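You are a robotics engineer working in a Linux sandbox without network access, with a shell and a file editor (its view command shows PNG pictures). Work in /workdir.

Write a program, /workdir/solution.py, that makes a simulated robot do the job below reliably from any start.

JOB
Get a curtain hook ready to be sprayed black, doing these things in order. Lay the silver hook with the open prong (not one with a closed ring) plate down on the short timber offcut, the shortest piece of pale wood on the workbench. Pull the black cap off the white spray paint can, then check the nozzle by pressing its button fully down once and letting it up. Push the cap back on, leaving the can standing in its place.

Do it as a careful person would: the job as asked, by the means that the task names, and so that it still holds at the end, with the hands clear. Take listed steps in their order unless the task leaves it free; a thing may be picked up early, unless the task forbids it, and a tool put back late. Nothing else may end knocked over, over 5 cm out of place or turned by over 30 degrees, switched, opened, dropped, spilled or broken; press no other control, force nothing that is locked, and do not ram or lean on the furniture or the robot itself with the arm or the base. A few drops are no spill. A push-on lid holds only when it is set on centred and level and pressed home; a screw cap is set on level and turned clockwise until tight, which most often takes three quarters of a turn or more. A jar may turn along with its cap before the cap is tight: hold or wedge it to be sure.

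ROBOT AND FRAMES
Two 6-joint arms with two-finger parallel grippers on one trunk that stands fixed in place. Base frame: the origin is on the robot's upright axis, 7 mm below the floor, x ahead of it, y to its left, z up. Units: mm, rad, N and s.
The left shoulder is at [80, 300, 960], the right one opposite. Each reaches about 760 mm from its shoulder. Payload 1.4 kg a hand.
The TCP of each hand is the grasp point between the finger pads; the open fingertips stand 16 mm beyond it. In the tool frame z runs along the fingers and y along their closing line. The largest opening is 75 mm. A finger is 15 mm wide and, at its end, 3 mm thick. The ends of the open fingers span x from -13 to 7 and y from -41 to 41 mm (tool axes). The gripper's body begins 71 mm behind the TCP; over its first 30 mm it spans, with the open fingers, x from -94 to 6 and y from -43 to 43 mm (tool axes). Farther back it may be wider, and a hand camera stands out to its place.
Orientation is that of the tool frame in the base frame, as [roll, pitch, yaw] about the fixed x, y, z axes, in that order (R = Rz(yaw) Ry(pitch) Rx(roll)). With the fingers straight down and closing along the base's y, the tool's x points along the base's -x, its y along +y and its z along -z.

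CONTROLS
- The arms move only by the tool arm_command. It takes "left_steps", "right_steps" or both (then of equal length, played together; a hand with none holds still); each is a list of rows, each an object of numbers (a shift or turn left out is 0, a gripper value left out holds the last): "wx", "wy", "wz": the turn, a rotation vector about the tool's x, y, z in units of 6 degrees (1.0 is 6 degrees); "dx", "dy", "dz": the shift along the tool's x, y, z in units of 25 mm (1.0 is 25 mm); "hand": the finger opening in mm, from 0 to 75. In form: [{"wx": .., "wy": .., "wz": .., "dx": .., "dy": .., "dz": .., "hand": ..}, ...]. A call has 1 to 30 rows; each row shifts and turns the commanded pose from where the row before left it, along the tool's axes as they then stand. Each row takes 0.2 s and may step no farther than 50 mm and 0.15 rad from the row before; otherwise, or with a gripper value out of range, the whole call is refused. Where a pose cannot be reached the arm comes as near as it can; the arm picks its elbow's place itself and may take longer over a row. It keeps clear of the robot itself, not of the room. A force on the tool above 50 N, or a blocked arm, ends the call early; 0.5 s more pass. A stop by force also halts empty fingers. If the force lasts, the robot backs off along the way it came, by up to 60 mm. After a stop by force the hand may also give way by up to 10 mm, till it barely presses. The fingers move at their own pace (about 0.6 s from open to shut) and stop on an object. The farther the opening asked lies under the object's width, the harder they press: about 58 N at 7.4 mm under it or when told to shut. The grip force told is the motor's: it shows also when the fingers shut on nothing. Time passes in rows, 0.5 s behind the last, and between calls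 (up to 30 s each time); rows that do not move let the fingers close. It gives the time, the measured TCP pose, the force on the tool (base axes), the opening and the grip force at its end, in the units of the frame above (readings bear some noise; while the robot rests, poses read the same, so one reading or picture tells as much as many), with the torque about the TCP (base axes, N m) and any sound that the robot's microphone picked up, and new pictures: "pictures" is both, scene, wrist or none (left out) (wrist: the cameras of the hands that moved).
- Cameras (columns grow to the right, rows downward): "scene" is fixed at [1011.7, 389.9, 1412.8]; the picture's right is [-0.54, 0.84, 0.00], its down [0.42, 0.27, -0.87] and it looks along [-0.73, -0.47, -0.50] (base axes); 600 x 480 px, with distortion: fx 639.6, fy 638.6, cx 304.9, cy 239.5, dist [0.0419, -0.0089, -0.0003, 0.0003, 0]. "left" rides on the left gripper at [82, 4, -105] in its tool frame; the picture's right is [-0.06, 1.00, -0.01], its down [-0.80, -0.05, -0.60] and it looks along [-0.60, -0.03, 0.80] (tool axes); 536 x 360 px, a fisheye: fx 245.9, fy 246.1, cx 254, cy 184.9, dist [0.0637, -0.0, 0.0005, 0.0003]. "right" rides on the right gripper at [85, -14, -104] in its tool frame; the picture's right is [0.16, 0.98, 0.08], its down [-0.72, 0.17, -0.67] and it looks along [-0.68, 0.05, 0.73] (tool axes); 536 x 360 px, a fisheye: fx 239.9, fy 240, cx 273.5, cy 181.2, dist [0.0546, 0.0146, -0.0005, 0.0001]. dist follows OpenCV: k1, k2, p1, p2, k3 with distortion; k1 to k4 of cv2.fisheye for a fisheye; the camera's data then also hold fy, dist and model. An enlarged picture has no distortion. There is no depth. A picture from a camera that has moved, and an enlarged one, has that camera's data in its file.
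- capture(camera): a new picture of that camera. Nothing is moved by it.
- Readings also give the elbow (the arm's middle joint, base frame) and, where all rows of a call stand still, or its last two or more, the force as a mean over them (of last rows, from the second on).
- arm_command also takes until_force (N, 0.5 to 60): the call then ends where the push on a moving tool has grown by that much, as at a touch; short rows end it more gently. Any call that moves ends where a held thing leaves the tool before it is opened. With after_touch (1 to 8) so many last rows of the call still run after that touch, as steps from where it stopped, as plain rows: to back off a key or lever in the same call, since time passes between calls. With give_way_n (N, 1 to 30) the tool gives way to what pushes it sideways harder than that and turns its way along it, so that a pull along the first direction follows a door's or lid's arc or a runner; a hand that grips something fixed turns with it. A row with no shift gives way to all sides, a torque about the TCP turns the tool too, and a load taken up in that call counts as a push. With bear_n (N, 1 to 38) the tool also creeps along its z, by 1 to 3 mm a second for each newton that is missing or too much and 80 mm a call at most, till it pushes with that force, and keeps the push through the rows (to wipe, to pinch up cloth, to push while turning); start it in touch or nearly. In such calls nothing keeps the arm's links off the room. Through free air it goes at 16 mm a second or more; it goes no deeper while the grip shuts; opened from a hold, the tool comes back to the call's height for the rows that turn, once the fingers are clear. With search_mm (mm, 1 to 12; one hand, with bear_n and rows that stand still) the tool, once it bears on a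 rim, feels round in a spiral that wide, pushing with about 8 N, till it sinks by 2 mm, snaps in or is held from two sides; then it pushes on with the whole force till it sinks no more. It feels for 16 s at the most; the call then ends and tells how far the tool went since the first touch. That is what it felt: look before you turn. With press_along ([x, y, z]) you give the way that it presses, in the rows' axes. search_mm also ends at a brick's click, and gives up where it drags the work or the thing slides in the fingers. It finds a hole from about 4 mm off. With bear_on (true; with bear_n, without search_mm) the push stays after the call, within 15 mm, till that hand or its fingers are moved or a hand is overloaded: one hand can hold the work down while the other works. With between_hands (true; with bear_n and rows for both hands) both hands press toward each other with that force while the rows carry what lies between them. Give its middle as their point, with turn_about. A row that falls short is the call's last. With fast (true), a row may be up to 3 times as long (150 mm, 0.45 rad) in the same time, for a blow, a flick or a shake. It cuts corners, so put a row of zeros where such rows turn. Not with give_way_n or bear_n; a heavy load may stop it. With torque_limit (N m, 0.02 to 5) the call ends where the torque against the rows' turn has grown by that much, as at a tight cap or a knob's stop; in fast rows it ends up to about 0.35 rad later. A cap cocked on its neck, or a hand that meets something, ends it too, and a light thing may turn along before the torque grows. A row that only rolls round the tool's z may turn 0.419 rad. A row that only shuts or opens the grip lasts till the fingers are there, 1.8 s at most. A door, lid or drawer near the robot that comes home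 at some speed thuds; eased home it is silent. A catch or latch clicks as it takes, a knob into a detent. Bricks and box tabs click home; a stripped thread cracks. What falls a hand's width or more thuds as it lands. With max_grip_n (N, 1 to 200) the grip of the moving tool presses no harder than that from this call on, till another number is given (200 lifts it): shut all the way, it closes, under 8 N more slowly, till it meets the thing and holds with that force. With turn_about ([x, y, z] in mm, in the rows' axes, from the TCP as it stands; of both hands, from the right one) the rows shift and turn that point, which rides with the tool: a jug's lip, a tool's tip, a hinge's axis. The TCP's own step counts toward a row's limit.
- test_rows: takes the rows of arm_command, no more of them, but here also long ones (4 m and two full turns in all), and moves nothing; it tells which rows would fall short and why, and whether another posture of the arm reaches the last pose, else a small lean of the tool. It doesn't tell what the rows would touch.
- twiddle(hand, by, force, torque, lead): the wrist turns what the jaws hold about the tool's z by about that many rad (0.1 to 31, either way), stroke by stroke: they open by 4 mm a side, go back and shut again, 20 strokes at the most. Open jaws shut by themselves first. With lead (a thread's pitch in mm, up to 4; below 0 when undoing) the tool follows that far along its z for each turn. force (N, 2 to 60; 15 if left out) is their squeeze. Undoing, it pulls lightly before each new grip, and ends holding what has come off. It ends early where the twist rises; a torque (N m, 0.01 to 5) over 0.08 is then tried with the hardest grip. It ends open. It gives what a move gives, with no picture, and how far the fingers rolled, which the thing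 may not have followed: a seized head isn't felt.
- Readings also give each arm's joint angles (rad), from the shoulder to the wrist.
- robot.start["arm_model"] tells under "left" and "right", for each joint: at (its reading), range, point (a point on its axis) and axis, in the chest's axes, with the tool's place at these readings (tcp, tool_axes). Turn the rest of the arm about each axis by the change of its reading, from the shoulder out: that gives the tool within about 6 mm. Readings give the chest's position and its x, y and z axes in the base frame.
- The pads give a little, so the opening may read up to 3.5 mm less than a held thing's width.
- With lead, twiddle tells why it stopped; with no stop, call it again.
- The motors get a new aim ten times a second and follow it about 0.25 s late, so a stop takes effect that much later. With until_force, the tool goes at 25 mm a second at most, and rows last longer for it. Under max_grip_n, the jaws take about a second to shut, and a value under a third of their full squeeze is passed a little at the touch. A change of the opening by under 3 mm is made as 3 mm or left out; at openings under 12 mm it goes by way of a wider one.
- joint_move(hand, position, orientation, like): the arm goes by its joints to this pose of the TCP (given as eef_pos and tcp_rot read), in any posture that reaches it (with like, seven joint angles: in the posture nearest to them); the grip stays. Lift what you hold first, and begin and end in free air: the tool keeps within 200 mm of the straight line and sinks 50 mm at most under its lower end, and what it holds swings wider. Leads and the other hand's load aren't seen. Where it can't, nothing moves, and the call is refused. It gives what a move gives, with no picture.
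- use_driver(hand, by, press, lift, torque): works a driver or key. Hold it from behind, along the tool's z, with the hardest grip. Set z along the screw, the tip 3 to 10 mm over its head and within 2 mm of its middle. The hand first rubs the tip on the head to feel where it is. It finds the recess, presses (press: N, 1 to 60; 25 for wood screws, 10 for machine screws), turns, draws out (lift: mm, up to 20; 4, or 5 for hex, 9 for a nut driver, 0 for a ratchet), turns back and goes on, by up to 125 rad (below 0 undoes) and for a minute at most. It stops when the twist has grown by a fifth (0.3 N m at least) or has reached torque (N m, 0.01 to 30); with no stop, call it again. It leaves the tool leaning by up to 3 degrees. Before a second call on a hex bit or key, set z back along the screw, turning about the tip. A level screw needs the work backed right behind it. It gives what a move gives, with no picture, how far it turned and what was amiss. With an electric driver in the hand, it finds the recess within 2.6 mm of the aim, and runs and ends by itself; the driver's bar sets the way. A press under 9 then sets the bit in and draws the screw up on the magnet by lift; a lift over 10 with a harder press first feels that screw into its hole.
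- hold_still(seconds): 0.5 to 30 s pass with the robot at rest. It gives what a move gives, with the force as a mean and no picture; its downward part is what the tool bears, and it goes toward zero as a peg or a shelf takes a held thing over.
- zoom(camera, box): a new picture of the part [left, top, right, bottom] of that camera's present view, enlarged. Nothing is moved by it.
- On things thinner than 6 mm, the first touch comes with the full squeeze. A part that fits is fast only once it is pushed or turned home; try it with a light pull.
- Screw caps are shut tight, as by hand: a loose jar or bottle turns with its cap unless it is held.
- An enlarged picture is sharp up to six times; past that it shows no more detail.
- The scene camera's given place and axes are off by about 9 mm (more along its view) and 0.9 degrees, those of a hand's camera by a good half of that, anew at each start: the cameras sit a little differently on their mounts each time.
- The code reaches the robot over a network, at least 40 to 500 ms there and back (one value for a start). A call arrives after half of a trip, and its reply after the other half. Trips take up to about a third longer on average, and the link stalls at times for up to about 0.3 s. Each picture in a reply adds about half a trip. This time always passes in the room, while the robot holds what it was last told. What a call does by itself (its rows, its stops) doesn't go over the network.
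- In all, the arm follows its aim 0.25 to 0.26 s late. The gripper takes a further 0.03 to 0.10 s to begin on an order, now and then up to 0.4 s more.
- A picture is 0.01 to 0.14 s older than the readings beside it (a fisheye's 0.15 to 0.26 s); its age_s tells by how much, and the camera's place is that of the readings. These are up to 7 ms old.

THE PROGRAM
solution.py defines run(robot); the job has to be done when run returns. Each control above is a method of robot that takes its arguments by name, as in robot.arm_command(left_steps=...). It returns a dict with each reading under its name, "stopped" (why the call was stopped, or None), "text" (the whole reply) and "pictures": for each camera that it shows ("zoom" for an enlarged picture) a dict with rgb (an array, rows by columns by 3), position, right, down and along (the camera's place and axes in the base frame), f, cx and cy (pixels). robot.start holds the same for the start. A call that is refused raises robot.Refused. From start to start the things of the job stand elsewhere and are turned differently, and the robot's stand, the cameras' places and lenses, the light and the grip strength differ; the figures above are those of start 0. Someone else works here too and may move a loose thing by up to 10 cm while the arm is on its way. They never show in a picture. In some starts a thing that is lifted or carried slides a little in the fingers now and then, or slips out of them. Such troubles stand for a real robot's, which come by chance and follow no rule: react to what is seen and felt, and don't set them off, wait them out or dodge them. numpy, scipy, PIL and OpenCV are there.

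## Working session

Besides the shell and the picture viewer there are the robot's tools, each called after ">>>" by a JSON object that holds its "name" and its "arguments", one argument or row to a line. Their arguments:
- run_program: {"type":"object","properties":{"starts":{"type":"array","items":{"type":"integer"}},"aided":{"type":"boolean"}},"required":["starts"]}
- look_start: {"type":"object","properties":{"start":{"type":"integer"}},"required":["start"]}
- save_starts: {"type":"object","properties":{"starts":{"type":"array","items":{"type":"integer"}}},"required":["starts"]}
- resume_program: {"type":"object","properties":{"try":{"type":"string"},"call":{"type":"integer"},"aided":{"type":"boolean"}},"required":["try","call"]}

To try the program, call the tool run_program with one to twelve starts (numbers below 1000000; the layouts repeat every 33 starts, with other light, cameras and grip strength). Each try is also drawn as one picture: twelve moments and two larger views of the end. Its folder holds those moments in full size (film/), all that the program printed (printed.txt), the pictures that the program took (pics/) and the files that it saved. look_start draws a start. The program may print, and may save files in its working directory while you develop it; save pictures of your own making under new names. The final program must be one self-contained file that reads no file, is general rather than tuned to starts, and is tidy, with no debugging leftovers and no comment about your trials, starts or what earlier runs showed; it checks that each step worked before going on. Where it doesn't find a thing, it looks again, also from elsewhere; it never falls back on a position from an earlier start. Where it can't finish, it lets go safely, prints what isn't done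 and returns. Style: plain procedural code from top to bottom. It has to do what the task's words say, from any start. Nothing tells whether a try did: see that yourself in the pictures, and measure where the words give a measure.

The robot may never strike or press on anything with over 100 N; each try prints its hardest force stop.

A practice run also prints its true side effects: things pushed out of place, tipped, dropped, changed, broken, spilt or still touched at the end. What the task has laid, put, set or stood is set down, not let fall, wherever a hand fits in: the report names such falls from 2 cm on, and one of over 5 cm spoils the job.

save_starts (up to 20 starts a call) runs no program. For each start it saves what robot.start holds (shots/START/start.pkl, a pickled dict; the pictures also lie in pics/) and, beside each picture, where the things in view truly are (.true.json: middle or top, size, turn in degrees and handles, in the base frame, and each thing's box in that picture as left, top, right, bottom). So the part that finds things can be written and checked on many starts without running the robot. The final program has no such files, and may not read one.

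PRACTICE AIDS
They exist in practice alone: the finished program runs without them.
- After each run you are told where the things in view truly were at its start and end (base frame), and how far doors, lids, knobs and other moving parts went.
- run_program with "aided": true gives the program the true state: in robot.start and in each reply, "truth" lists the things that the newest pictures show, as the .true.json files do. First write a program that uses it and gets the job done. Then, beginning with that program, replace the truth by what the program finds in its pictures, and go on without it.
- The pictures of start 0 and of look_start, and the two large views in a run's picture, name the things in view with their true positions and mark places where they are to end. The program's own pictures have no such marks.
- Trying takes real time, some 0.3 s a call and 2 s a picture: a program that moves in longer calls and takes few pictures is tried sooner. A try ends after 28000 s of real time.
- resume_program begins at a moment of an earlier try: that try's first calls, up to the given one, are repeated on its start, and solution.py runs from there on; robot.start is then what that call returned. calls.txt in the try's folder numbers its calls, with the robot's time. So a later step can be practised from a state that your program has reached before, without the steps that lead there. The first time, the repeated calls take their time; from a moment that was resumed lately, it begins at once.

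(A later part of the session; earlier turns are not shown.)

>>> {"name": "run_program", "arguments": {
  "starts": [200,201,202,203,204,205,206,207,208,209,210,211]
}}

```text
start 200: the program ran to its end; ended at 435 s after 212 calls; force stops 0; side effects: none; picture: runs/033_start200/film.png
truly, at the start (base frame, mm): open hook middle [524.0, 284.0, 825.0], turned 127.0 degrees; timber offcut middle [592.0, 20.0, 820.0], turned -116.0 degrees; spray paint can middle [534.0, -165.0, 891.0], turned 169.0 degrees; glue bottle middle [579.0, -418.0, 889.0], turned 100.0 degrees; spray can cap middle [534.0, -165.0, 984.0], turned 169.0 degrees; long driver bit middle [717.0, -255.0, 849.0], turned -100.0 degrees; pilot bit middle [724.0, -216.0, 859.0], turned -100.0 degrees; bit block middle [724.0, -216.0, 818.0], turned -100.0 degrees; two-by-four middle [696.0, 622.0, 820.0], turned -84.0 degrees; drill battery middle [784.0, -356.0, 831.0], turned -55.0 degrees
truly, at the end (base frame, mm): open hook middle [592.0, 17.0, 863.0], turned 66.0 degrees; timber offcut middle [592.0, 20.0, 820.0], turned -116.0 degrees; spray paint can middle [535.0, -166.0, 891.0], turned 170.0 degrees; spray can cap middle [535.0, -166.0, 984.0], turned 156.0 degrees; glue bottle middle [579.0, -418.0, 889.0], turned 100.0 degrees; pilot bit middle [724.0, -216.0, 859.0], turned -100.0 degrees; long driver bit middle [717.0, -255.0, 849.0], turned -100.0 degrees
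truly, parts that move: hook ring turns from -7 (shut) to 187 (open) degrees: -7 at the start, -7 to -7 on the way, -7 at the end; blue drill speed switch slides from 0 (shut) to 13 (open) mm: 0 at the start, 0 to 0 on the way, 0 at the end; hook ring turns from -7 (shut) to 187 (open) degrees: -7 at the start, -7 to -7 on the way, -7 at the end; hook ring turns from -7 (shut) to 187 (open) degrees: -7 at the start, -7 to -7 on the way, -7 at the end; hook ring turns from -7 (shut) to 187 (open) degrees: -7 at the start, -7 to -7 on the way, -7 at the end; hook ring turns from -7 (shut) to 187 (open) degrees: -7 at the start, -7 to -7 on the way, -7 at the end; blue drill lamp switch slides from 0 (shut) to 13 (open) mm: 0 at the start, 0 to 0 on the way, 0 at the end; blue drill direction switch slides from -5 (shut) to 5 (open) mm: 5 at the start, 5 to 5 on the way, 5 at the end
The hook lies on the offcut and the can is capped again.

start 201: the program ran to its end; ended at 450 s after 203 calls; force stops 0; side effects: none; picture: runs/033_start201/film.png
truly, at the start (base frame, mm): open hook middle [469.0, 161.0, 815.0], turned -124.0 degrees; timber offcut middle [470.0, 40.0, 811.0], turned -171.0 degrees; spray paint can middle [493.0, -97.0, 881.0], turned 172.0 degrees; glue bottle middle [553.0, 278.0, 879.0], turned 27.0 degrees; spray can cap middle [493.0, -97.0, 975.0], turned 172.0 degrees; ring hook middle [691.0, 236.0, 802.0], turned -31.0 degrees; pilot bit middle [715.0, -168.0, 849.0], turned -29.0 degrees; bit block middle [715.0, -168.0, 809.0], turned -29.0 degrees; ring hook middle [719.0, 159.0, 802.0], turned -133.0 degrees; long driver bit middle [750.0, -187.0, 839.0], turned -29.0 degrees; two-by-four middle [675.0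, 612.0, 811.0], turned -83.0 degrees; drill battery middle [830.0, -312.0, 822.0], turned -62.0 degrees
truly, at the end (base frame, mm): open hook middle [469.0, 39.0, 853.0], turned -171.0 degrees; timber offcut middle [470.0, 40.0, 811.0], turned -171.0 degrees; spray paint can middle [492.0, -98.0, 881.0], turned 171.0 degrees; spray can cap middle [492.0, -98.0, 975.0], turned 126.0 degrees; glue bottle middle [553.0, 278.0, 879.0], turned 27.0 degrees; wood screw middle [655.0, 58.0, 795.0], turned -15.0 degrees; pilot bit middle [715.0, -168.0, 849.0], turned -29.0 degrees
truly, parts that move: hook ring turns from -7 (shut) to 187 (open) degrees: -7 at the start, -7 to -7 on the way, -7 at the end; blue drill speed switch slides from 0 (shut) to 13 (open) mm: 0 at the start, 0 to 0 on the way, 0 at the end; blue drill direction switch slides from -5 (shut) to 5 (open) mm: 5 at the start, 5 to 5 on the way, 5 at the end; hook ring turns from -7 (shut) to 187 (open) degrees: -7 at the start, -7 to -7 on the way, -7 at the end; hook ring turns from -7 (shut) to 187 (open) degrees: -7 at the start, -7 to -7 on the way, -7 at the end; hook ring turns from -7 (shut) to 187 (open) degrees: -7 at the start, -7 to -7 on the way, -7 at the end; hook ring turns from -7 (shut) to 187 (open) degrees: -7 at the start, -7 to -7 on the way, -7 at the end; blue drill clutch collar turns from 0 (shut) to 300 (open) degrees: 120 at the start, 120 to 120 on the way, 120 at the end
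The hook lies on the offcut and the can is capped again.

start 202: the program ran to its end; ended at 439 s after 194 calls; force stops 0; side effects: none; picture: runs/033_start202/film.png
truly, at the start (base frame, mm): open hook middle [435.0, 253.0, 830.0], turned -168.0 degrees; timber offcut middle [470.0, 54.0, 826.0], turned -157.0 degrees; spray paint can middle [525.0, -185.0, 896.0], turned -39.0 degrees; spray can cap middle [525.0, -185.0, 990.0], turned -39.0 degrees; ring hook middle [638.0, 205.0, 817.0], turned -94.0 degrees; long driver bit middle [676.0, -277.0, 854.0], turned -134.0 degrees; hook ring middle [661.0, 203.0, 813.0], turned to -7.0 degrees (shut -7.0, open 187.0); drill battery middle [687.0, -393.0, 837.0], turned -77.0 degrees; pilot bit middle [704.0, -248.0, 864.0], turned -134.0 degrees; bit block middle [704.0, -248.0, 824.0], turned -134.0 degrees; ring hook middle [649.0, 105.0, 817.0], turned -102.0 degrees; hook ring middle [671.0, 100.0, 813.0], turned to -7.0 degrees (shut -7.0, open 187.0); ring hook middle [742.0, 224.0, 817.0], turned -91.0 degrees; wood screw middle [611.0, 10.0, 810.0], turned 8.0 degrees; two-by-four middle [635.0, 576.0, 826.0], turned -87.0 degrees; drill battery middle [693.0, -77.0, 837.0], turned -82.0 degrees
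truly, at the end (base frame, mm): open hook middle [469.0, 51.0, 868.0], turned -157.0 degrees; timber offcut middle [470.0, 54.0, 826.0], turned -157.0 degrees; spray paint can middle [525.0, -185.0, 896.0], turned -38.0 degrees; spray can cap middle [525.0, -185.0, 990.0], turned -34.0 degrees; blue cordless drill middle [704.0, -75.0, 974.0], turned -82.0 degrees; blue drill speed switch middle [711.0, -74.0, 1083.0], slid to 0.0 (shut 0.0, open 13.0); ring hook middle [638.0, 205.0, 817.0], turned -94.0 degrees; blue drill direction switch middle [719.0, -78.0, 1004.0], slid to 5.0 (shut -5.0, open 5.0); hook ring middle [661.0, 203.0, 813.0], turned to -7.0 degrees (shut -7.0, open 187.0); ring hook middle [649.0, 105.0, 817.0], turned -102.0 degrees; wood screw middle [611.0, 10.0, 810.0], turned 8.0 degrees; long driver bit middle [676.0, -277.0, 854.0], turned -134.0 degrees; hook ring middle [671.0, 100.0, 813.0], turned to -7.0 degrees (shut -7.0, open 187.0); blue drill trigger middle [740.0, -70.0, 982.0], slid to -0.0 (shut 0.0, open 9.0); pilot bit middle [704.0, -248.0, 864.0], turned -134.0 degrees
truly, parts that move: hook ring turns from -7 (shut) to 187 (open) degrees: -7 at the start, -7 to -7 on the way, -7 at the end; hook ring turns from -7 (shut) to 187 (open) degrees: -7 at the start, -7 to -7 on the way, -7 at the end; hook ring turns from -7 (shut) to 187 (open) degrees: -7 at the start, -7 to -7 on the way, -7 at the end; blue drill direction switch slides from -5 (shut) to 5 (open) mm: 5 at the start, 5 to 5 on the way, 5 at the end; blue drill lamp switch slides from 0 (shut) to 13 (open) mm: 0 at the start, 0 to 0 on the way, 0 at the end; blue drill speed switch slides from 0 (shut) to 13 (open) mm: 0 at the start, 0 to 0 on the way,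 0 at the end; blue drill trigger slides from 0 (shut) to 9 (open) mm: -0 at the start, -0 to -0 on the way, -0 at the end; blue drill clutch collar turns from 0 (shut) to 300 (open) degrees: 120 at the start, 120 to 120 on the way, 120 at the end
The hook lies on the offcut and the can is capped again.

start 203: the program ran to its end; ended at 522 s after 221 calls; force stops 0; side effects: none; picture: runs/033_start203/film.png
truly, at the start (base frame, mm): open hook middle [491.0, 208.0, 831.0], turned 7.0 degrees; timber offcut middle [525.0, -12.0, 827.0], turned 166.0 degrees; spray paint can middle [543.0, -188.0, 898.0], turned 113.0 degrees; glue bottle middle [605.0, 299.0, 896.0], turned 143.0 degrees; spray can cap middle [543.0, -188.0, 991.0], turned 113.0 degrees; long driver bit middle [710.0, -335.0, 856.0], turned -115.0 degrees; pilot bit middle [727.0, -299.0, 866.0], turned -115.0 degrees; wood screw middle [648.0, -87.0, 811.0], turned -21.0 degrees; bit block middle [727.0, -299.0, 825.0], turned -115.0 degrees; ring hook middle [708.0, 134.0, 818.0], turned -126.0 degrees; drill battery middle [706.0, -490.0, 838.0], turned -94.0 degrees; drill battery middle [730.0, -151.0, 838.0], turned -91.0 degrees; hook ring middle [726.0, 121.0, 814.0], turned to -7.0 degrees (shut -7.0, open 187.0); blue cordless drill middle [741.0, -152.0, 975.0], turned -91.0 degrees; blue drill direction switch middle [756.0, -157.0, 1006.0], slid to 5.0 (shut -5.0, open 5.0); blue drill lamp switch middle [773.0, -145.0, 889.0], slid to 0.0 (shut 0.0, open 13.0)
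truly, at the end (base frame, mm): open hook middle [522.0, -12.0, 869.0], turned -15.0 degrees; timber offcut middle [525.0, -12.0, 827.0], turned 166.0 degrees; spray paint can middle [542.0, -188.0, 898.0], turned 114.0 degrees; spray can cap middle [542.0, -188.0, 991.0], turned 153.0 degrees; glue bottle middle [605.0, 299.0, 896.0], turned 143.0 degrees; blue cordless drill middle [741.0, -152.0, 975.0], turned -91.0 degrees; blue drill speed switch middle [749.0, -152.0, 1084.0], slid to 0.0 (shut 0.0, open 13.0); blue drill direction switch middle [756.0, -157.0, 1006.0], slid to 5.0 (shut -5.0, open 5.0); wood screw middle [648.0, -87.0, 811.0], turned -21.0 degrees
truly, parts that move: hook ring turns from -7 (shut) to 187 (open) degrees: -7 at the start, -7 to -7 on the way, -7 at the end; blue drill direction switch slides from -5 (shut) to 5 (open) mm: 5 at the start, 5 to 5 on the way, 5 at the end; blue drill lamp switch slides from 0 (shut) to 13 (open) mm: 0 at the start, 0 to 0 on the way, 0 at the end; blue drill trigger slides from 0 (shut) to 9 (open) mm: -0 at the start, -0 to -0 on the way, -0 at the end; blue drill speed switch slides from 0 (shut) to 13 (open) mm: 0 at the start, 0 to 0 on the way, 0 at the end; blue drill clutch collar turns from 0 (shut) to 300 (open) degrees: 120 at the start, 120 to 120 on the way, 120 at the end; hook ring turns from -7 (shut) to 187 (open) degrees: -7 at the start, -7 to -7 on the way, -7 at the end; hook ring turns from -7 (shut) to 187 (open) degrees: -7 at the start, -7 to -7 on the way, -7 at the end
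The hook lies on the offcut and the can is capped again.

start 204: the program ran to its end; ended at 418 s after 201 calls; force stops 0; side effects: none; picture: runs/033_start204/film.png
truly, at the start (base frame, mm): open hook middle [420.0, 283.0, 817.0], turned -167.0 degrees; timber offcut middle [476.0, 142.0, 813.0], turned 180.0 degrees; spray paint can middle [470.0, -58.0, 884.0], turned -3.0 degrees; glue bottle middle [448.0, 413.0, 882.0], turned -167.0 degrees; spray can cap middle [470.0, -58.0, 977.0], turned -3.0 degrees; ring hook middle [672.0, 301.0, 804.0], turned -76.0 degrees; wood screw middle [618.0, 138.0, 797.0], turned 19.0 degrees; long driver bit middle [675.0, -221.0, 842.0], turned -117.0 degrees; hook ring middle [694.0, 307.0, 800.0], turned to -7.0 degrees (shut -7.0, open 187.0); ring hook middle [684.0, 202.0, 804.0], turned -112.0 degrees; pilot bit middle [693.0, -185.0, 852.0], turned -117.0 degrees; bit block middle [693.0, -185.0, 811.0], turned -117.0 degrees; hook ring middle [705.0, 194.0, 800.0], turned to -7.0 degrees (shut -7.0, open 187.0); drill battery middle [751.0, -301.0, 824.0], turned -63.0 degrees; wood screw middle [715.0, 123.0, 797.0], turned 155.0 degrees; ring hook middle [776.0, 325.0, 804.0], turned -76.0 degrees
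truly, at the end (base frame, mm): open hook middle [476.0, 139.0, 855.0], turned 180.0 degrees; timber offcut middle [476.0, 142.0, 813.0], turned 180.0 degrees; spray paint can middle [471.0, -58.0, 884.0], turned -4.0 degrees; spray can cap middle [471.0, -58.0, 977.0], turned 47.0 degrees; glue bottle middle [448.0, 413.0, 882.0], turned -167.0 degrees; wood screw middle [618.0, 138.0, 797.0], turned 19.0 degrees; long driver bit middle [675.0, -221.0, 842.0], turned -117.0 degrees; ring hook middle [672.0, 301.0, 804.0], turned -76.0 degrees; ring hook middle [684.0, 202.0, 804.0], turned -112.0 degrees; pilot bit middle [693.0, -185.0, 852.0], turned -117.0 degrees; hook ring middle [694.0, 307.0, 800.0], turned to -7.0 degrees (shut -7.0, open 187.0); blue drill speed switch middle [749.0, 23.0, 1070.0], slid to 0.0 (shut 0.0, open 13.0); blue cordless drill middle [741.0, 22.0, 961.0], turned -79.0 degrees; hook ring middle [705.0, 194.0, 800.0], turned to -7.0 degrees (shut -7.0, open 187.0); bit block middle [693.0, -185.0, 811.0], turned -117.0 degrees
truly, parts that move: hook ring turns from -7 (shut) to 187 (open) degrees: -7 at the start, -7 to -7 on the way, -7 at the end; hook ring turns from -7 (shut) to 187 (open) degrees: -7 at the start, -7 to -7 on the way, -7 at the end; blue drill speed switch slides from 0 (shut) to 13 (open) mm: 0 at the start, 0 to 0 on the way, 0 at the end; blue drill direction switch slides from -5 (shut) to 5 (open) mm: 5 at the start, 5 to 5 on the way, 5 at the end; hook ring turns from -7 (shut) to 187 (open) degrees: -7 at the start, -7 to -7 on the way, -7 at the end; blue drill trigger slides from 0 (shut) to 9 (open) mm: -0 at the start, -0 to -0 on the way, -0 at the end; hook ring turns from -7 (shut) to 187 (open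) degrees: -7 at the start, -7 to -7 on the way, -7 at the end; hook ring turns from -7 (shut) to 187 (open) degrees: -7 at the start, -7 to -7 on the way, -7 at the end
The hook lies on the offcut and the can is capped again.

start 205: the program ran to its end; ended at 792 s after 393 calls; force stops 0; side effects: none; picture: runs/033_start205/film.png
truly, at the start (base frame, mm): open hook middle [489.0, 254.0, 829.0], turned 126.0 degrees; timber offcut middle [529.0, 53.0, 825.0], turned -156.0 degrees; spray paint can middle [650.0, -119.0, 896.0], turned -83.0 degrees; glue bottle middle [610.0, 386.0, 894.0], turned 167.0 degrees; long driver bit middle [706.0, -246.0, 854.0], turned -115.0 degrees; ring hook middle [704.0, 260.0, 817.0], turned -22.0 degrees; hook ring middle [712.0, 281.0, 812.0], turned to -7.0 degrees (shut -7.0, open 187.0); spray can cap middle [650.0, -119.0, 989.0], turned -83.0 degrees; pilot bit middle [723.0, -210.0, 864.0], turned -115.0 degrees; bit block middle [723.0, -210.0, 823.0], turned -115.0 degrees; ring hook middle [723.0, 152.0, 817.0], turned -136.0 degrees; hook ring middle [739.0, 136.0, 812.0], turned to -7.0 degrees (shut -7.0, open 187.0); wood screw middle [705.0, 55.0, 809.0], turned 10.0 degrees; drill battery middle [809.0, -274.0, 836.0], turned -37.0 degrees; wood screw middle [774.0, 93.0, 809.0], turned 136.0 degrees; ring hook middle [836.0, 270.0, 817.0], turned -86.0 degrees
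truly, at the end (base frame, mm): open hook middle [530.0, 52.0, 867.0], turned -156.0 degrees; timber offcut middle [529.0, 53.0, 825.0], turned -156.0 degrees; spray paint can middle [645.0, -118.0, 896.0], turned -83.0 degrees; spray can cap middle [645.0, -118.0, 989.0], turned -74.0 degrees; glue bottle middle [610.0, 386.0, 894.0], turned 167.0 degrees; long driver bit middle [706.0, -246.0, 854.0], turned -115.0 degrees; ring hook middle [704.0, 260.0, 817.0], turned -22.0 degrees; pilot bit middle [723.0, -210.0, 864.0], turned -115.0 degrees
truly, parts that move: hook ring turns from -7 (shut) to 187 (open) degrees: -7 at the start, -7 to -7 on the way, -7 at the end; hook ring turns from -7 (shut) to 187 (open) degrees: -7 at the start, -7 to -7 on the way, -7 at the end; hook ring turns from -7 (shut) to 187 (open) degrees: -7 at the start, -7 to -7 on the way, -7 at the end; blue drill speed switch slides from 0 (shut) to 13 (open) mm: 0 at the start, 0 to 0 on the way, 0 at the end; hook ring turns from -7 (shut) to 187 (open) degrees: -7 at the start, -7 to -7 on the way, -7 at the end; hook ring turns from -7 (shut) to 187 (open) degrees: -7 at the start, -7 to -7 on the way, -7 at the end; blue drill lamp switch slides from 0 (shut) to 13 (open) mm: 0 at the start, 0 to 0 on the way, 0 at the end; blue drill clutch collar turns from 0 (shut) to 300 (open) degrees: 120 at the start, 120 to 120 on the way, 120 at the end
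Trouble: the can is not where it should be.
The hook lies on the offcut and the can is capped again.

start 206: the program ran to its end; ended at 434 s after 198 calls; force stops 0; side effects: none; picture: runs/033_start206/film.png
truly, at the start (base frame, mm): open hook middle [410.0, 211.0, 818.0], turned -54.0 degrees; timber offcut middle [509.0, 158.0, 813.0], turned -105.0 degrees; spray paint can middle [484.0, -78.0, 884.0], turned 15.0 degrees; glue bottle middle [467.0, -287.0, 882.0], turned -73.0 degrees; ring hook middle [623.0, 220.0, 805.0], turned -84.0 degrees; hook ring middle [645.0, 223.0, 800.0], turned to -7.0 degrees (shut -7.0, open 187.0); spray can cap middle [484.0, -78.0, 977.0], turned 15.0 degrees; ring hook middle [644.0, 138.0, 805.0], turned -140.0 degrees; ring hook middle [729.0, 235.0, 805.0], turned -127.0 degrees; wood screw middle [599.0, 32.0, 798.0], turned 23.0 degrees; two-by-four middle [615.0, 590.0, 813.0], turned -85.0 degrees; hook ring middle [747.0, 222.0, 800.0], turned to -7.0 degrees (shut -7.0, open 187.0); pilot bit middle [688.0, -206.0, 852.0], turned -54.0 degrees; bit block middle [688.0, -206.0, 811.0], turned -54.0 degrees; ring hook middle [762.0, 138.0, 805.0], turned -31.0 degrees; hook ring middle [773.0, 157.0, 800.0], turned to -7.0 degrees (shut -7.0, open 187.0)
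truly, at the end (base frame, mm): open hook middle [506.0, 156.0, 856.0], turned 55.0 degrees; timber offcut middle [509.0, 158.0, 813.0], turned -105.0 degrees; spray paint can middle [484.0, -78.0, 884.0], turned 15.0 degrees; spray can cap middle [484.0, -78.0, 977.0], turned 1.0 degrees; glue bottle middle [467.0, -287.0, 882.0], turned -73.0 degrees; ring hook middle [623.0, 220.0, 805.0], turned -84.0 degrees; hook ring middle [645.0, 223.0, 800.0], turned to -7.0 degrees (shut -7.0, open 187.0); blue drill speed switch middle [711.0, -57.0, 1070.0], slid to 0.0 (shut 0.0, open 13.0); blue cordless drill middle [703.0, -59.0, 961.0], turned -80.0 degrees; ring hook middle [644.0, 138.0, 805.0], turned -140.0 degrees; blue drill direction switch middle [718.0, -61.0, 992.0], slid to 5.0 (shut -5.0, open 5.0); hook ring middle [658.0, 121.0, 800.0], turned to -7.0 degrees (shut -7.0, open 187.0); pilot bit middle [688.0, -206.0, 852.0], turned -54.0 degrees; wood screw middle [599.0, 32.0, 798.0], turned 23.0 degrees; bit block middle [688.0, -206.0, 811.0], turned -54.0 degrees; blue drill trigger middle [739.0, -52.0, 969.0], slid to -0.0 (shut 0.0, open 9.0)
truly, parts that move: hook ring turns from -7 (shut) to 187 (open) degrees: -7 at the start, -7 to -7 on the way, -7 at the end; hook ring turns from -7 (shut) to 187 (open) degrees: -7 at the start, -7 to -7 on the way, -7 at the end; hook ring turns from -7 (shut) to 187 (open) degrees: -7 at the start, -7 to -7 on the way, -7 at the end; hook ring turns from -7 (shut) to 187 (open) degrees: -7 at the start, -7 to -7 on the way, -7 at the end; hook ring turns from -7 (shut) to 187 (open) degrees: -7 at the start, -7 to -7 on the way, -7 at the end; blue drill speed switch slides from 0 (shut) to 13 (open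) mm: 0 at the start, 0 to 0 on the way, 0 at the end; blue drill direction switch slides from -5 (shut) to 5 (open) mm: 5 at the start, 5 to 5 on the way, 5 at the end; blue drill trigger slides from 0 (shut) to 9 (open) mm: -0 at the start, -0 to -0 on the way, -0 at the end
The hook lies on the offcut and the can is capped again.

start 207: the program ran to its end; ended at 664 s after 279 calls; force stops 0; side effects: none; picture: runs/033_start207/film.png
truly, at the start (base frame, mm): open hook middle [435.0, 320.0, 825.0], turned 56.0 degrees; timber offcut middle [469.0, 102.0, 821.0], turned 32.0 degrees; spray paint can middle [560.0, -69.0, 892.0], turned -60.0 degrees; glue bottle middle [640.0, -277.0, 890.0], turned 167.0 degrees; ring hook middle [635.0, 278.0, 812.0], turned -82.0 degrees; hook ring middle [657.0, 281.0, 808.0], turned to -7.0 degrees (shut -7.0, open 187.0); ring hook middle [637.0, 185.0, 812.0], turned -84.0 degrees; hook ring middle [659.0, 188.0, 808.0], turned to -7.0 degrees (shut -7.0, open 187.0); spray can cap middle [560.0, -69.0, 985.0], turned -60.0 degrees; wood screw middle [595.0, 81.0, 805.0], turned 49.0 degrees; long driver bit middle [686.0, -196.0, 850.0], turned -134.0 degrees; pilot bit middle [714.0, -167.0, 860.0], turned -134.0 degrees; ring hook middle [739.0, 306.0, 812.0], turned -34.0 degrees; bit block middle [714.0, -167.0, 819.0], turned -134.0 degrees; hook ring middle [752.0, 325.0, 808.0], turned to -7.0 degrees (shut -7.0, open 187.0); drill battery middle [789.0, -326.0, 832.0], turned -69.0 degrees
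truly, at the end (base frame, mm): open hook middle [466.0, 101.0, 863.0], turned 32.0 degrees; timber offcut middle [469.0, 102.0, 821.0], turned 32.0 degrees; spray paint can middle [558.0, -66.0, 892.0], turned -60.0 degrees; spray can cap middle [558.0, -66.0, 985.0], turned -67.0 degrees; glue bottle middle [640.0, -277.0, 890.0], turned 167.0 degrees; wood screw middle [595.0, 81.0, 805.0], turned 49.0 degrees; ring hook middle [637.0, 185.0, 812.0], turned -84.0 degrees; ring hook middle [635.0, 278.0, 812.0], turned -82.0 degrees; hook ring middle [659.0, 188.0, 808.0], turned to -7.0 degrees (shut -7.0, open 187.0); hook ring middle [657.0, 281.0, 808.0], turned to -7.0 degrees (shut -7.0, open 187.0); blue drill speed switch middle [714.0, 2.0, 1078.0], slid to 0.0 (shut 0.0, open 13.0); blue cordless drill middle [707.0, 1.0, 969.0], turned -80.0 degrees; long driver bit middle [686.0, -196.0, 850.0], turned -134.0 degrees; blue drill direction switch middle [722.0, -1.0, 1000.0], slid to 5.0 (shut -5.0, open 5.0); wood screw middle [695.0, 136.0, 805.0], turned 160.0 degrees; blue drill trigger middle [743.0, 8.0, 977.0], slid to -0.0 (shut 0.0, open 9.0)
truly, parts that move: hook ring turns from -7 (shut) to 187 (open) degrees: -7 at the start, -7 to -7 on the way, -7 at the end; hook ring turns from -7 (shut) to 187 (open) degrees: -7 at the start, -7 to -7 on the way, -7 at the end; hook ring turns from -7 (shut) to 187 (open) degrees: -7 at the start, -7 to -7 on the way, -7 at the end; blue drill speed switch slides from 0 (shut) to 13 (open) mm: 0 at the start, 0 to 0 on the way, 0 at the end; hook ring turns from -7 (shut) to 187 (open) degrees: -7 at the start, -7 to -7 on the way, -7 at the end; blue drill direction switch slides from -5 (shut) to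 5 (open) mm: 5 at the start, 5 to 5 on the way, 5 at the end; blue drill trigger slides from 0 (shut) to 9 (open) mm: -0 at the start, -0 to -0 on the way, -0 at the end; hook ring turns from -7 (shut) to 187 (open) degrees: -7 at the start, -7 to -7 on the way, -7 at the end
The hook lies on the offcut and the can is capped again.

start 208: the program did not end by itself; ended at 91 s after 42 calls; force stops 0; side effects: none; picture: runs/033_start208/film.png
truly, at the start (base frame, mm): open hook middle [396.0, 292.0, 819.0], turned -138.0 degrees; timber offcut middle [477.0, 151.0, 815.0], turned -69.0 degrees; spray paint can middle [431.0, -124.0, 885.0], turned 101.0 degrees; glue bottle middle [519.0, 412.0, 883.0], turned 113.0 degrees; spray can cap middle [431.0, -124.0, 979.0], turned 101.0 degrees; ring hook middle [632.0, 235.0, 806.0], turned -73.0 degrees; hook ring middle [654.0, 242.0, 802.0], turned to -7.0 degrees (shut -7.0, open 187.0); wood screw middle [593.0, 93.0, 799.0], turned 19.0 degrees; ring hook middle [650.0, 139.0, 806.0], turned -92.0 degrees; long driver bit middle [713.0, -221.0, 843.0], turned -78.0 degrees; hook ring middle [672.0, 138.0, 802.0], turned to -7.0 degrees (shut -7.0, open 187.0); pilot bit middle [704.0, -182.0, 853.0], turned -78.0 degrees; bit block middle [704.0, -182.0, 813.0], turned -78.0 degrees; ring hook middle [749.0, 256.0, 806.0], turned -64.0 degrees; hook ring middle [769.0, 266.0, 802.0], turned to -7.0 degrees (shut -7.0, open 187.0); two-by-four middle [632.0, 604.0, 815.0], turned -86.0 degrees
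truly, at the end (base frame, mm): open hook middle [396.0, 292.0, 819.0], turned -138.0 degrees; timber offcut middle [477.0, 151.0, 815.0], turned -69.0 degrees; spray paint can middle [431.0, -124.0, 885.0], turned 101.0 degrees; spray can cap middle [431.0, -124.0, 979.0], turned 101.0 degrees; glue bottle middle [519.0, 412.0, 883.0], turned 113.0 degrees; ring hook middle [632.0, 235.0, 806.0], turned -73.0 degrees; wood screw middle [593.0, 93.0, 799.0], turned 19.0 degrees; hook ring middle [654.0, 242.0, 802.0], turned to -7.0 degrees (shut -7.0, open 187.0); blue cordless drill middle [706.0, -46.0, 963.0], turned -81.0 degrees; ring hook middle [650.0, 139.0, 806.0], turned -92.0 degrees; hook ring middle [672.0, 138.0, 802.0], turned to -7.0 degrees (shut -7.0, open 187.0); wood screw middle [634.0, 48.0, 799.0], turned 142.0 degrees; pilot bit middle [704.0, -182.0, 853.0], turned -78.0 degrees
truly, parts that move: hook ring turns from -7 (shut) to 187 (open) degrees: -7 at the start, -7 to -7 on the way, -7 at the end; hook ring turns from -7 (shut) to 187 (open) degrees: -7 at the start, -7 to -7 on the way, -7 at the end; hook ring turns from -7 (shut) to 187 (open) degrees: -7 at the start, -7 to -7 on the way, -7 at the end; blue drill speed switch slides from 0 (shut) to 13 (open) mm: 0 at the start, 0 to 0 on the way, 0 at the end; blue drill direction switch slides from -5 (shut) to 5 (open) mm: 5 at the start, 5 to 5 on the way, 5 at the end; blue drill trigger slides from 0 (shut) to 9 (open) mm: -0 at the start, -0 to -0 on the way, -0 at the end; hook ring turns from -7 (shut) to 187 (open) degrees: -7 at the start, -7 to -7 on the way, -7 at the end; blue drill clutch collar turns from 0 (shut) to 300 (open) degrees: 120 at the start, 120 to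 120 on the way, 120 at the end

start 209: the program ran to its end; ended at 500 s after 206 calls; force stops 0; side effects: none; picture: runs/033_start209/film.png
truly, at the start (base frame, mm): open hook middle [419.0, 262.0, 827.0], turned -153.0 degrees; timber offcut middle [457.0, 53.0, 823.0], turned -6.0 degrees; spray paint can middle [491.0, -81.0, 893.0], turned -90.0 degrees; glue bottle middle [439.0, 486.0, 891.0], turned -28.0 degrees; long driver bit middle [621.0, -243.0, 851.0], turned -115.0 degrees; ring hook middle [641.0, 272.0, 814.0], turned -83.0 degrees; pilot bit middle [638.0, -207.0, 861.0], turned -115.0 degrees; spray can cap middle [491.0, -81.0, 987.0], turned -90.0 degrees; bit block middle [638.0, -207.0, 821.0], turned -115.0 degrees; hook ring middle [663.0, 275.0, 810.0], turned to -7.0 degrees (shut -7.0, open 187.0); ring hook middle [652.0, 188.0, 814.0], turned -154.0 degrees; drill battery middle [717.0, -342.0, 834.0], turned -108.0 degrees; ring hook middle [751.0, 296.0, 814.0], turned -58.0 degrees; hook ring middle [769.0, 308.0, 810.0], turned to -7.0 degrees (shut -7.0, open 187.0); ring hook middle [757.0, 179.0, 814.0], turned -103.0 degrees; two-by-four middle [623.0, 639.0, 823.0], turned -84.0 degrees
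truly, at the end (base frame, mm): open hook middle [455.0, 51.0, 865.0], turned 174.0 degrees; timber offcut middle [457.0, 53.0, 823.0], turned -6.0 degrees; spray paint can middle [492.0, -82.0, 893.0], turned -89.0 degrees; spray can cap middle [492.0, -82.0, 987.0], turned -84.0 degrees; long driver bit middle [621.0, -243.0, 851.0], turned -115.0 degrees; pilot bit middle [638.0, -207.0, 861.0], turned -115.0 degrees; glue bottle middle [439.0, 486.0, 891.0], turned -28.0 degrees; bit block middle [638.0, -207.0, 821.0], turned -115.0 degrees; ring hook middle [652.0, 188.0, 814.0], turned -154.0 degrees; ring hook middle [641.0, 272.0, 814.0], turned -83.0 degrees; hook ring middle [662.0, 168.0, 810.0], turned to -7.0 degrees (shut -7.0, open 187.0); wood screw middle [649.0, 106.0, 807.0], turned 21.0 degrees; blue drill speed switch middle [725.0, -7.0, 1080.0], slid to 0.0 (shut 0.0, open 13.0); blue cordless drill middle [718.0, -9.0, 971.0], turned -79.0 degrees; hook ring middle [663.0, 275.0, 810.0], turned to -7.0 degrees (shut -7.0, open 187.0); blue drill direction switch middle [733.0, -11.0, 1001.0], slid to 5.0 (shut -5.0, open 5.0)
truly, parts that move: hook ring turns from -7 (shut) to 187 (open) degrees: -7 at the start, -7 to -7 on the way, -7 at the end; hook ring turns from -7 (shut) to 187 (open) degrees: -7 at the start, -7 to -7 on the way, -7 at the end; hook ring turns from -7 (shut) to 187 (open) degrees: -7 at the start, -7 to -7 on the way, -7 at the end; blue drill speed switch slides from 0 (shut) to 13 (open) mm: 0 at the start, 0 to 0 on the way, 0 at the end; hook ring turns from -7 (shut) to 187 (open) degrees: -7 at the start, -7 to -7 on the way, -7 at the end; blue drill direction switch slides from -5 (shut) to 5 (open) mm: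 5 at the start, 5 to 5 on the way, 5 at the end; blue drill trigger slides from 0 (shut) to 9 (open) mm: -0 at the start, -0 to -0 on the way, -0 at the end; hook ring turns from -7 (shut) to 187 (open) degrees: -7 at the start, -7 to -7 on the way, -7 at the end
The hook lies on the offcut and the can is capped again.

start 210: the program ran to its end; ended at 564 s after 255 calls; force stops 0; side effects: none; picture: runs/033_start210/film.png
truly, at the start (base frame, mm): open hook middle [583.0, 76.0, 823.0], turned -31.0 degrees; timber offcut middle [537.0, -43.0, 819.0], turned -172.0 degrees; spray paint can middle [556.0, -262.0, 889.0], turned 14.0 degrees; spray can cap middle [556.0, -262.0, 983.0], turned 14.0 degrees; glue bottle middle [533.0, -452.0, 887.0], turned -170.0 degrees; long driver bit middle [691.0, -383.0, 847.0], turned -104.0 degrees; pilot bit middle [701.0, -344.0, 857.0], turned -104.0 degrees; bit block middle [701.0, -344.0, 817.0], turned -104.0 degrees; ring hook middle [741.0, 128.0, 810.0], turned -90.0 degrees; drill battery middle [763.0, -161.0, 830.0], turned -88.0 degrees; wood screw middle [724.0, -76.0, 803.0], turned 43.0 degrees; hook ring middle [764.0, 128.0, 806.0], turned to -7.0 degrees (shut -7.0, open 187.0); blue cordless drill middle [774.0, -161.0, 967.0], turned -88.0 degrees; blue drill direction switch middle [788.0, -165.0, 997.0], slid to 5.0 (shut -5.0, open 5.0); two-by-four middle [782.0, 493.0, 819.0], turned -93.0 degrees; ring hook middle [738.0, 34.0, 810.0], turned -141.0 degrees
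truly, at the end (base frame, mm): open hook middle [536.0, -45.0, 861.0], turned 7.0 degrees; timber offcut middle [537.0, -43.0, 819.0], turned -172.0 degrees; spray paint can middle [556.0, -262.0, 889.0], turned 14.0 degrees; spray can cap middle [556.0, -262.0, 983.0], turned -26.0 degrees; glue bottle middle [533.0, -452.0, 887.0], turned -170.0 degrees; blue cordless drill middle [774.0, -161.0, 967.0], turned -88.0 degrees; blue drill speed switch middle [781.0, -161.0, 1076.0], slid to 0.0 (shut 0.0, open 13.0)
truly, parts that move: hook ring turns from -7 (shut) to 187 (open) degrees: -7 at the start, -7 to -7 on the way, -7 at the end; blue drill direction switch slides from -5 (shut) to 5 (open) mm: 5 at the start, 5 to 5 on the way, 5 at the end; blue drill trigger slides from 0 (shut) to 9 (open) mm: -0 at the start, -0 to -0 on the way, -0 at the end; blue drill speed switch slides from 0 (shut) to 13 (open) mm: 0 at the start, 0 to 0 on the way, 0 at the end; hook ring turns from -7 (shut) to 187 (open) degrees: -7 at the start, -7 to -7 on the way, -7 at the end; hook ring turns from -7 (shut) to 187 (open) degrees: -7 at the start, -7 to -7 on the way, -7 at the end; hook ring turns from -7 (shut) to 187 (open) degrees: -7 at the start, -7 to -7 on the way, -7 at the end; hook ring turns from -7 (shut) to 187 (open) degrees: -7 at the start, -7 to -7 on the way, -7 at the end
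Trouble: the hook is not where it should be.
The hook lies on the offcut and the can is capped again.

start 211: the program ran to its end; ended at 396 s after 197 calls; force stops 0; side effects: none; picture: runs/033_start211/film.png
truly, at the start (base frame, mm): open hook middle [451.0, 330.0, 826.0], turned -94.0 degrees; timber offcut middle [448.0, 151.0, 821.0], turned 171.0 degrees; spray paint can middle [477.0, -168.0, 892.0], turned -44.0 degrees; spray can cap middle [477.0, -168.0, 985.0], turned -44.0 degrees; glue bottle middle [476.0, 499.0, 890.0], turned 52.0 degrees; ring hook middle [646.0, 268.0, 813.0], turned -30.0 degrees; hook ring middle [657.0, 287.0, 808.0], turned to -7.0 degrees (shut -7.0, open 187.0); drill battery middle [700.0, -340.0, 832.0], turned -23.0 degrees; ring hook middle [675.0, 177.0, 813.0], turned -106.0 degrees; wood screw middle [639.0, 112.0, 806.0], turned 64.0 degrees; hook ring middle [697.0, 171.0, 808.0], turned to -7.0 degrees (shut -7.0, open 187.0); pilot bit middle [729.0, -147.0, 860.0], turned -68.0 degrees; long driver bit middle [744.0, -184.0, 850.0], turned -68.0 degrees; bit block middle [729.0, -147.0, 819.0], turned -68.0 degrees; ring hook middle [765.0, 274.0, 813.0], turned -139.0 degrees; hook ring middle [780.0, 257.0, 808.0], turned to -7.0 degrees (shut -7.0, open 187.0)
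truly, at the end (base frame, mm): open hook middle [447.0, 151.0, 864.0], turned 171.0 degrees; timber offcut middle [448.0, 151.0, 821.0], turned 171.0 degrees; spray paint can middle [479.0, -169.0, 892.0], turned -43.0 degrees; spray can cap middle [479.0, -169.0, 985.0], turned -41.0 degrees; glue bottle middle [476.0, 499.0, 890.0], turned 52.0 degrees; ring hook middle [646.0, 268.0, 813.0], turned -30.0 degrees; hook ring middle [657.0, 287.0, 808.0], turned to -7.0 degrees (shut -7.0, open 187.0); ring hook middle [675.0, 177.0, 813.0], turned -106.0 degrees
truly, parts that move: hook ring turns from -7 (shut) to 187 (open) degrees: -7 at the start, -7 to -7 on the way, -7 at the end; hook ring turns from -7 (shut) to 187 (open) degrees: -7 at the start, -7 to -7 on the way, -7 at the end; hook ring turns from -7 (shut) to 187 (open) degrees: -7 at the start, -7 to -7 on the way, -7 at the end; hook ring turns from -7 (shut) to 187 (open) degrees: -7 at the start, -7 to -7 on the way, -7 at the end; blue drill speed switch slides from 0 (shut) to 13 (open) mm: 0 at the start, 0 to 0 on the way, 0 at the end; blue drill direction switch slides from -5 (shut) to 5 (open) mm: 5 at the start, 5 to 5 on the way, 5 at the end; blue drill trigger slides from 0 (shut) to 9 (open) mm: -0 at the start, -0 to -0 on the way, -0 at the end; hook ring turns from -7 (shut) to 187 (open) degrees: -7 at the start, -7 to -7 on the way, -7 at the end
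The hook lies on the offcut and the can is capped again.
```

```bash
cd /workdir; ls runs/033_start208; cat runs/033_start208/printed.txt; cat runs/033_start208/calls.txt | cut -c1-220; wc -l src/*.py solution.py
```

```text
calls.txt
film
film.png
pics
printed.txt
solution.py
1 2.5 s arm_command
2 2.7 s capture
3 6.4 s arm_command
4 8.9 s arm_command
5 9.2 s capture
6 12.8 s arm_command
7 15.4 s arm_command
8 15.6 s capture
9 16.0 s zoom
10 19.0 s arm_command
11 19.3 s capture
12 22.7 s arm_command
13 23.0 s capture
14 23.3 s zoom
15 26.1 s arm_command
16 26.3 s capture
17 29.4 s arm_command
18 29.6 s capture
19 30.0 s zoom
20 33.1 s arm_command
21 33.3 s capture
22 36.8 s arm_command
23 37.0 s capture
24 37.4 s zoom
25 40.2 s arm_command
26 40.4 s capture
27 68.7 s arm_command
28 68.9 s zoom
29 72.7 s arm_command
30 73.0 s zoom
31 75.9 s arm_command
32 76.1 s zoom
33 79.3 s arm_command
34 79.5 s zoom
35 82.7 s arm_command
36 82.9 s zoom
37 86.1 s arm_command
38 86.3 s zoom
39 88.5 s arm_command
40 88.7 s zoom
41 90.8 s arm_command
42 91.0 s zoom
    54 src/00_head.py
   213 src/10_geometry.py
   104 src/20_fit.py
   117 src/30_calibrate.py
   161 src/40_shapes.py
   109 src/50_find.py
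    92 src/60_clear.py
   176 src/70_move.py
   199 src/80_survey.py
   485 src/90_job.py
  1674 solution.py
  3384 total
```

```bash
cd /workdir; cat runs/033_start205/printed.txt; cat runs/033_start210/printed.txt; ls runs/033_start205/pics | wc -l; cat dev/build.sh
```

```text
Trouble: the can is not where it should be.
The hook lies on the offcut and the can is capped again.
Trouble: the hook is not where it should be.
The hook lies on the offcut and the can is capped again.
220
#!/bin/bash
# dev/build.sh [extra.py]  -> debug build;  dev/build.sh final -> clean build
cd /workdir
if [ "$1" = final ]; then cat src/*.py | grep -v '#DBG' > solution.py; else cat src/*.py $1 dev/dbg.py > solution.py; fi
python3 -m pyflakes solution.py 2>/dev/null || python3 -c "compile(open('solution.py').read(),'s','exec')"
```

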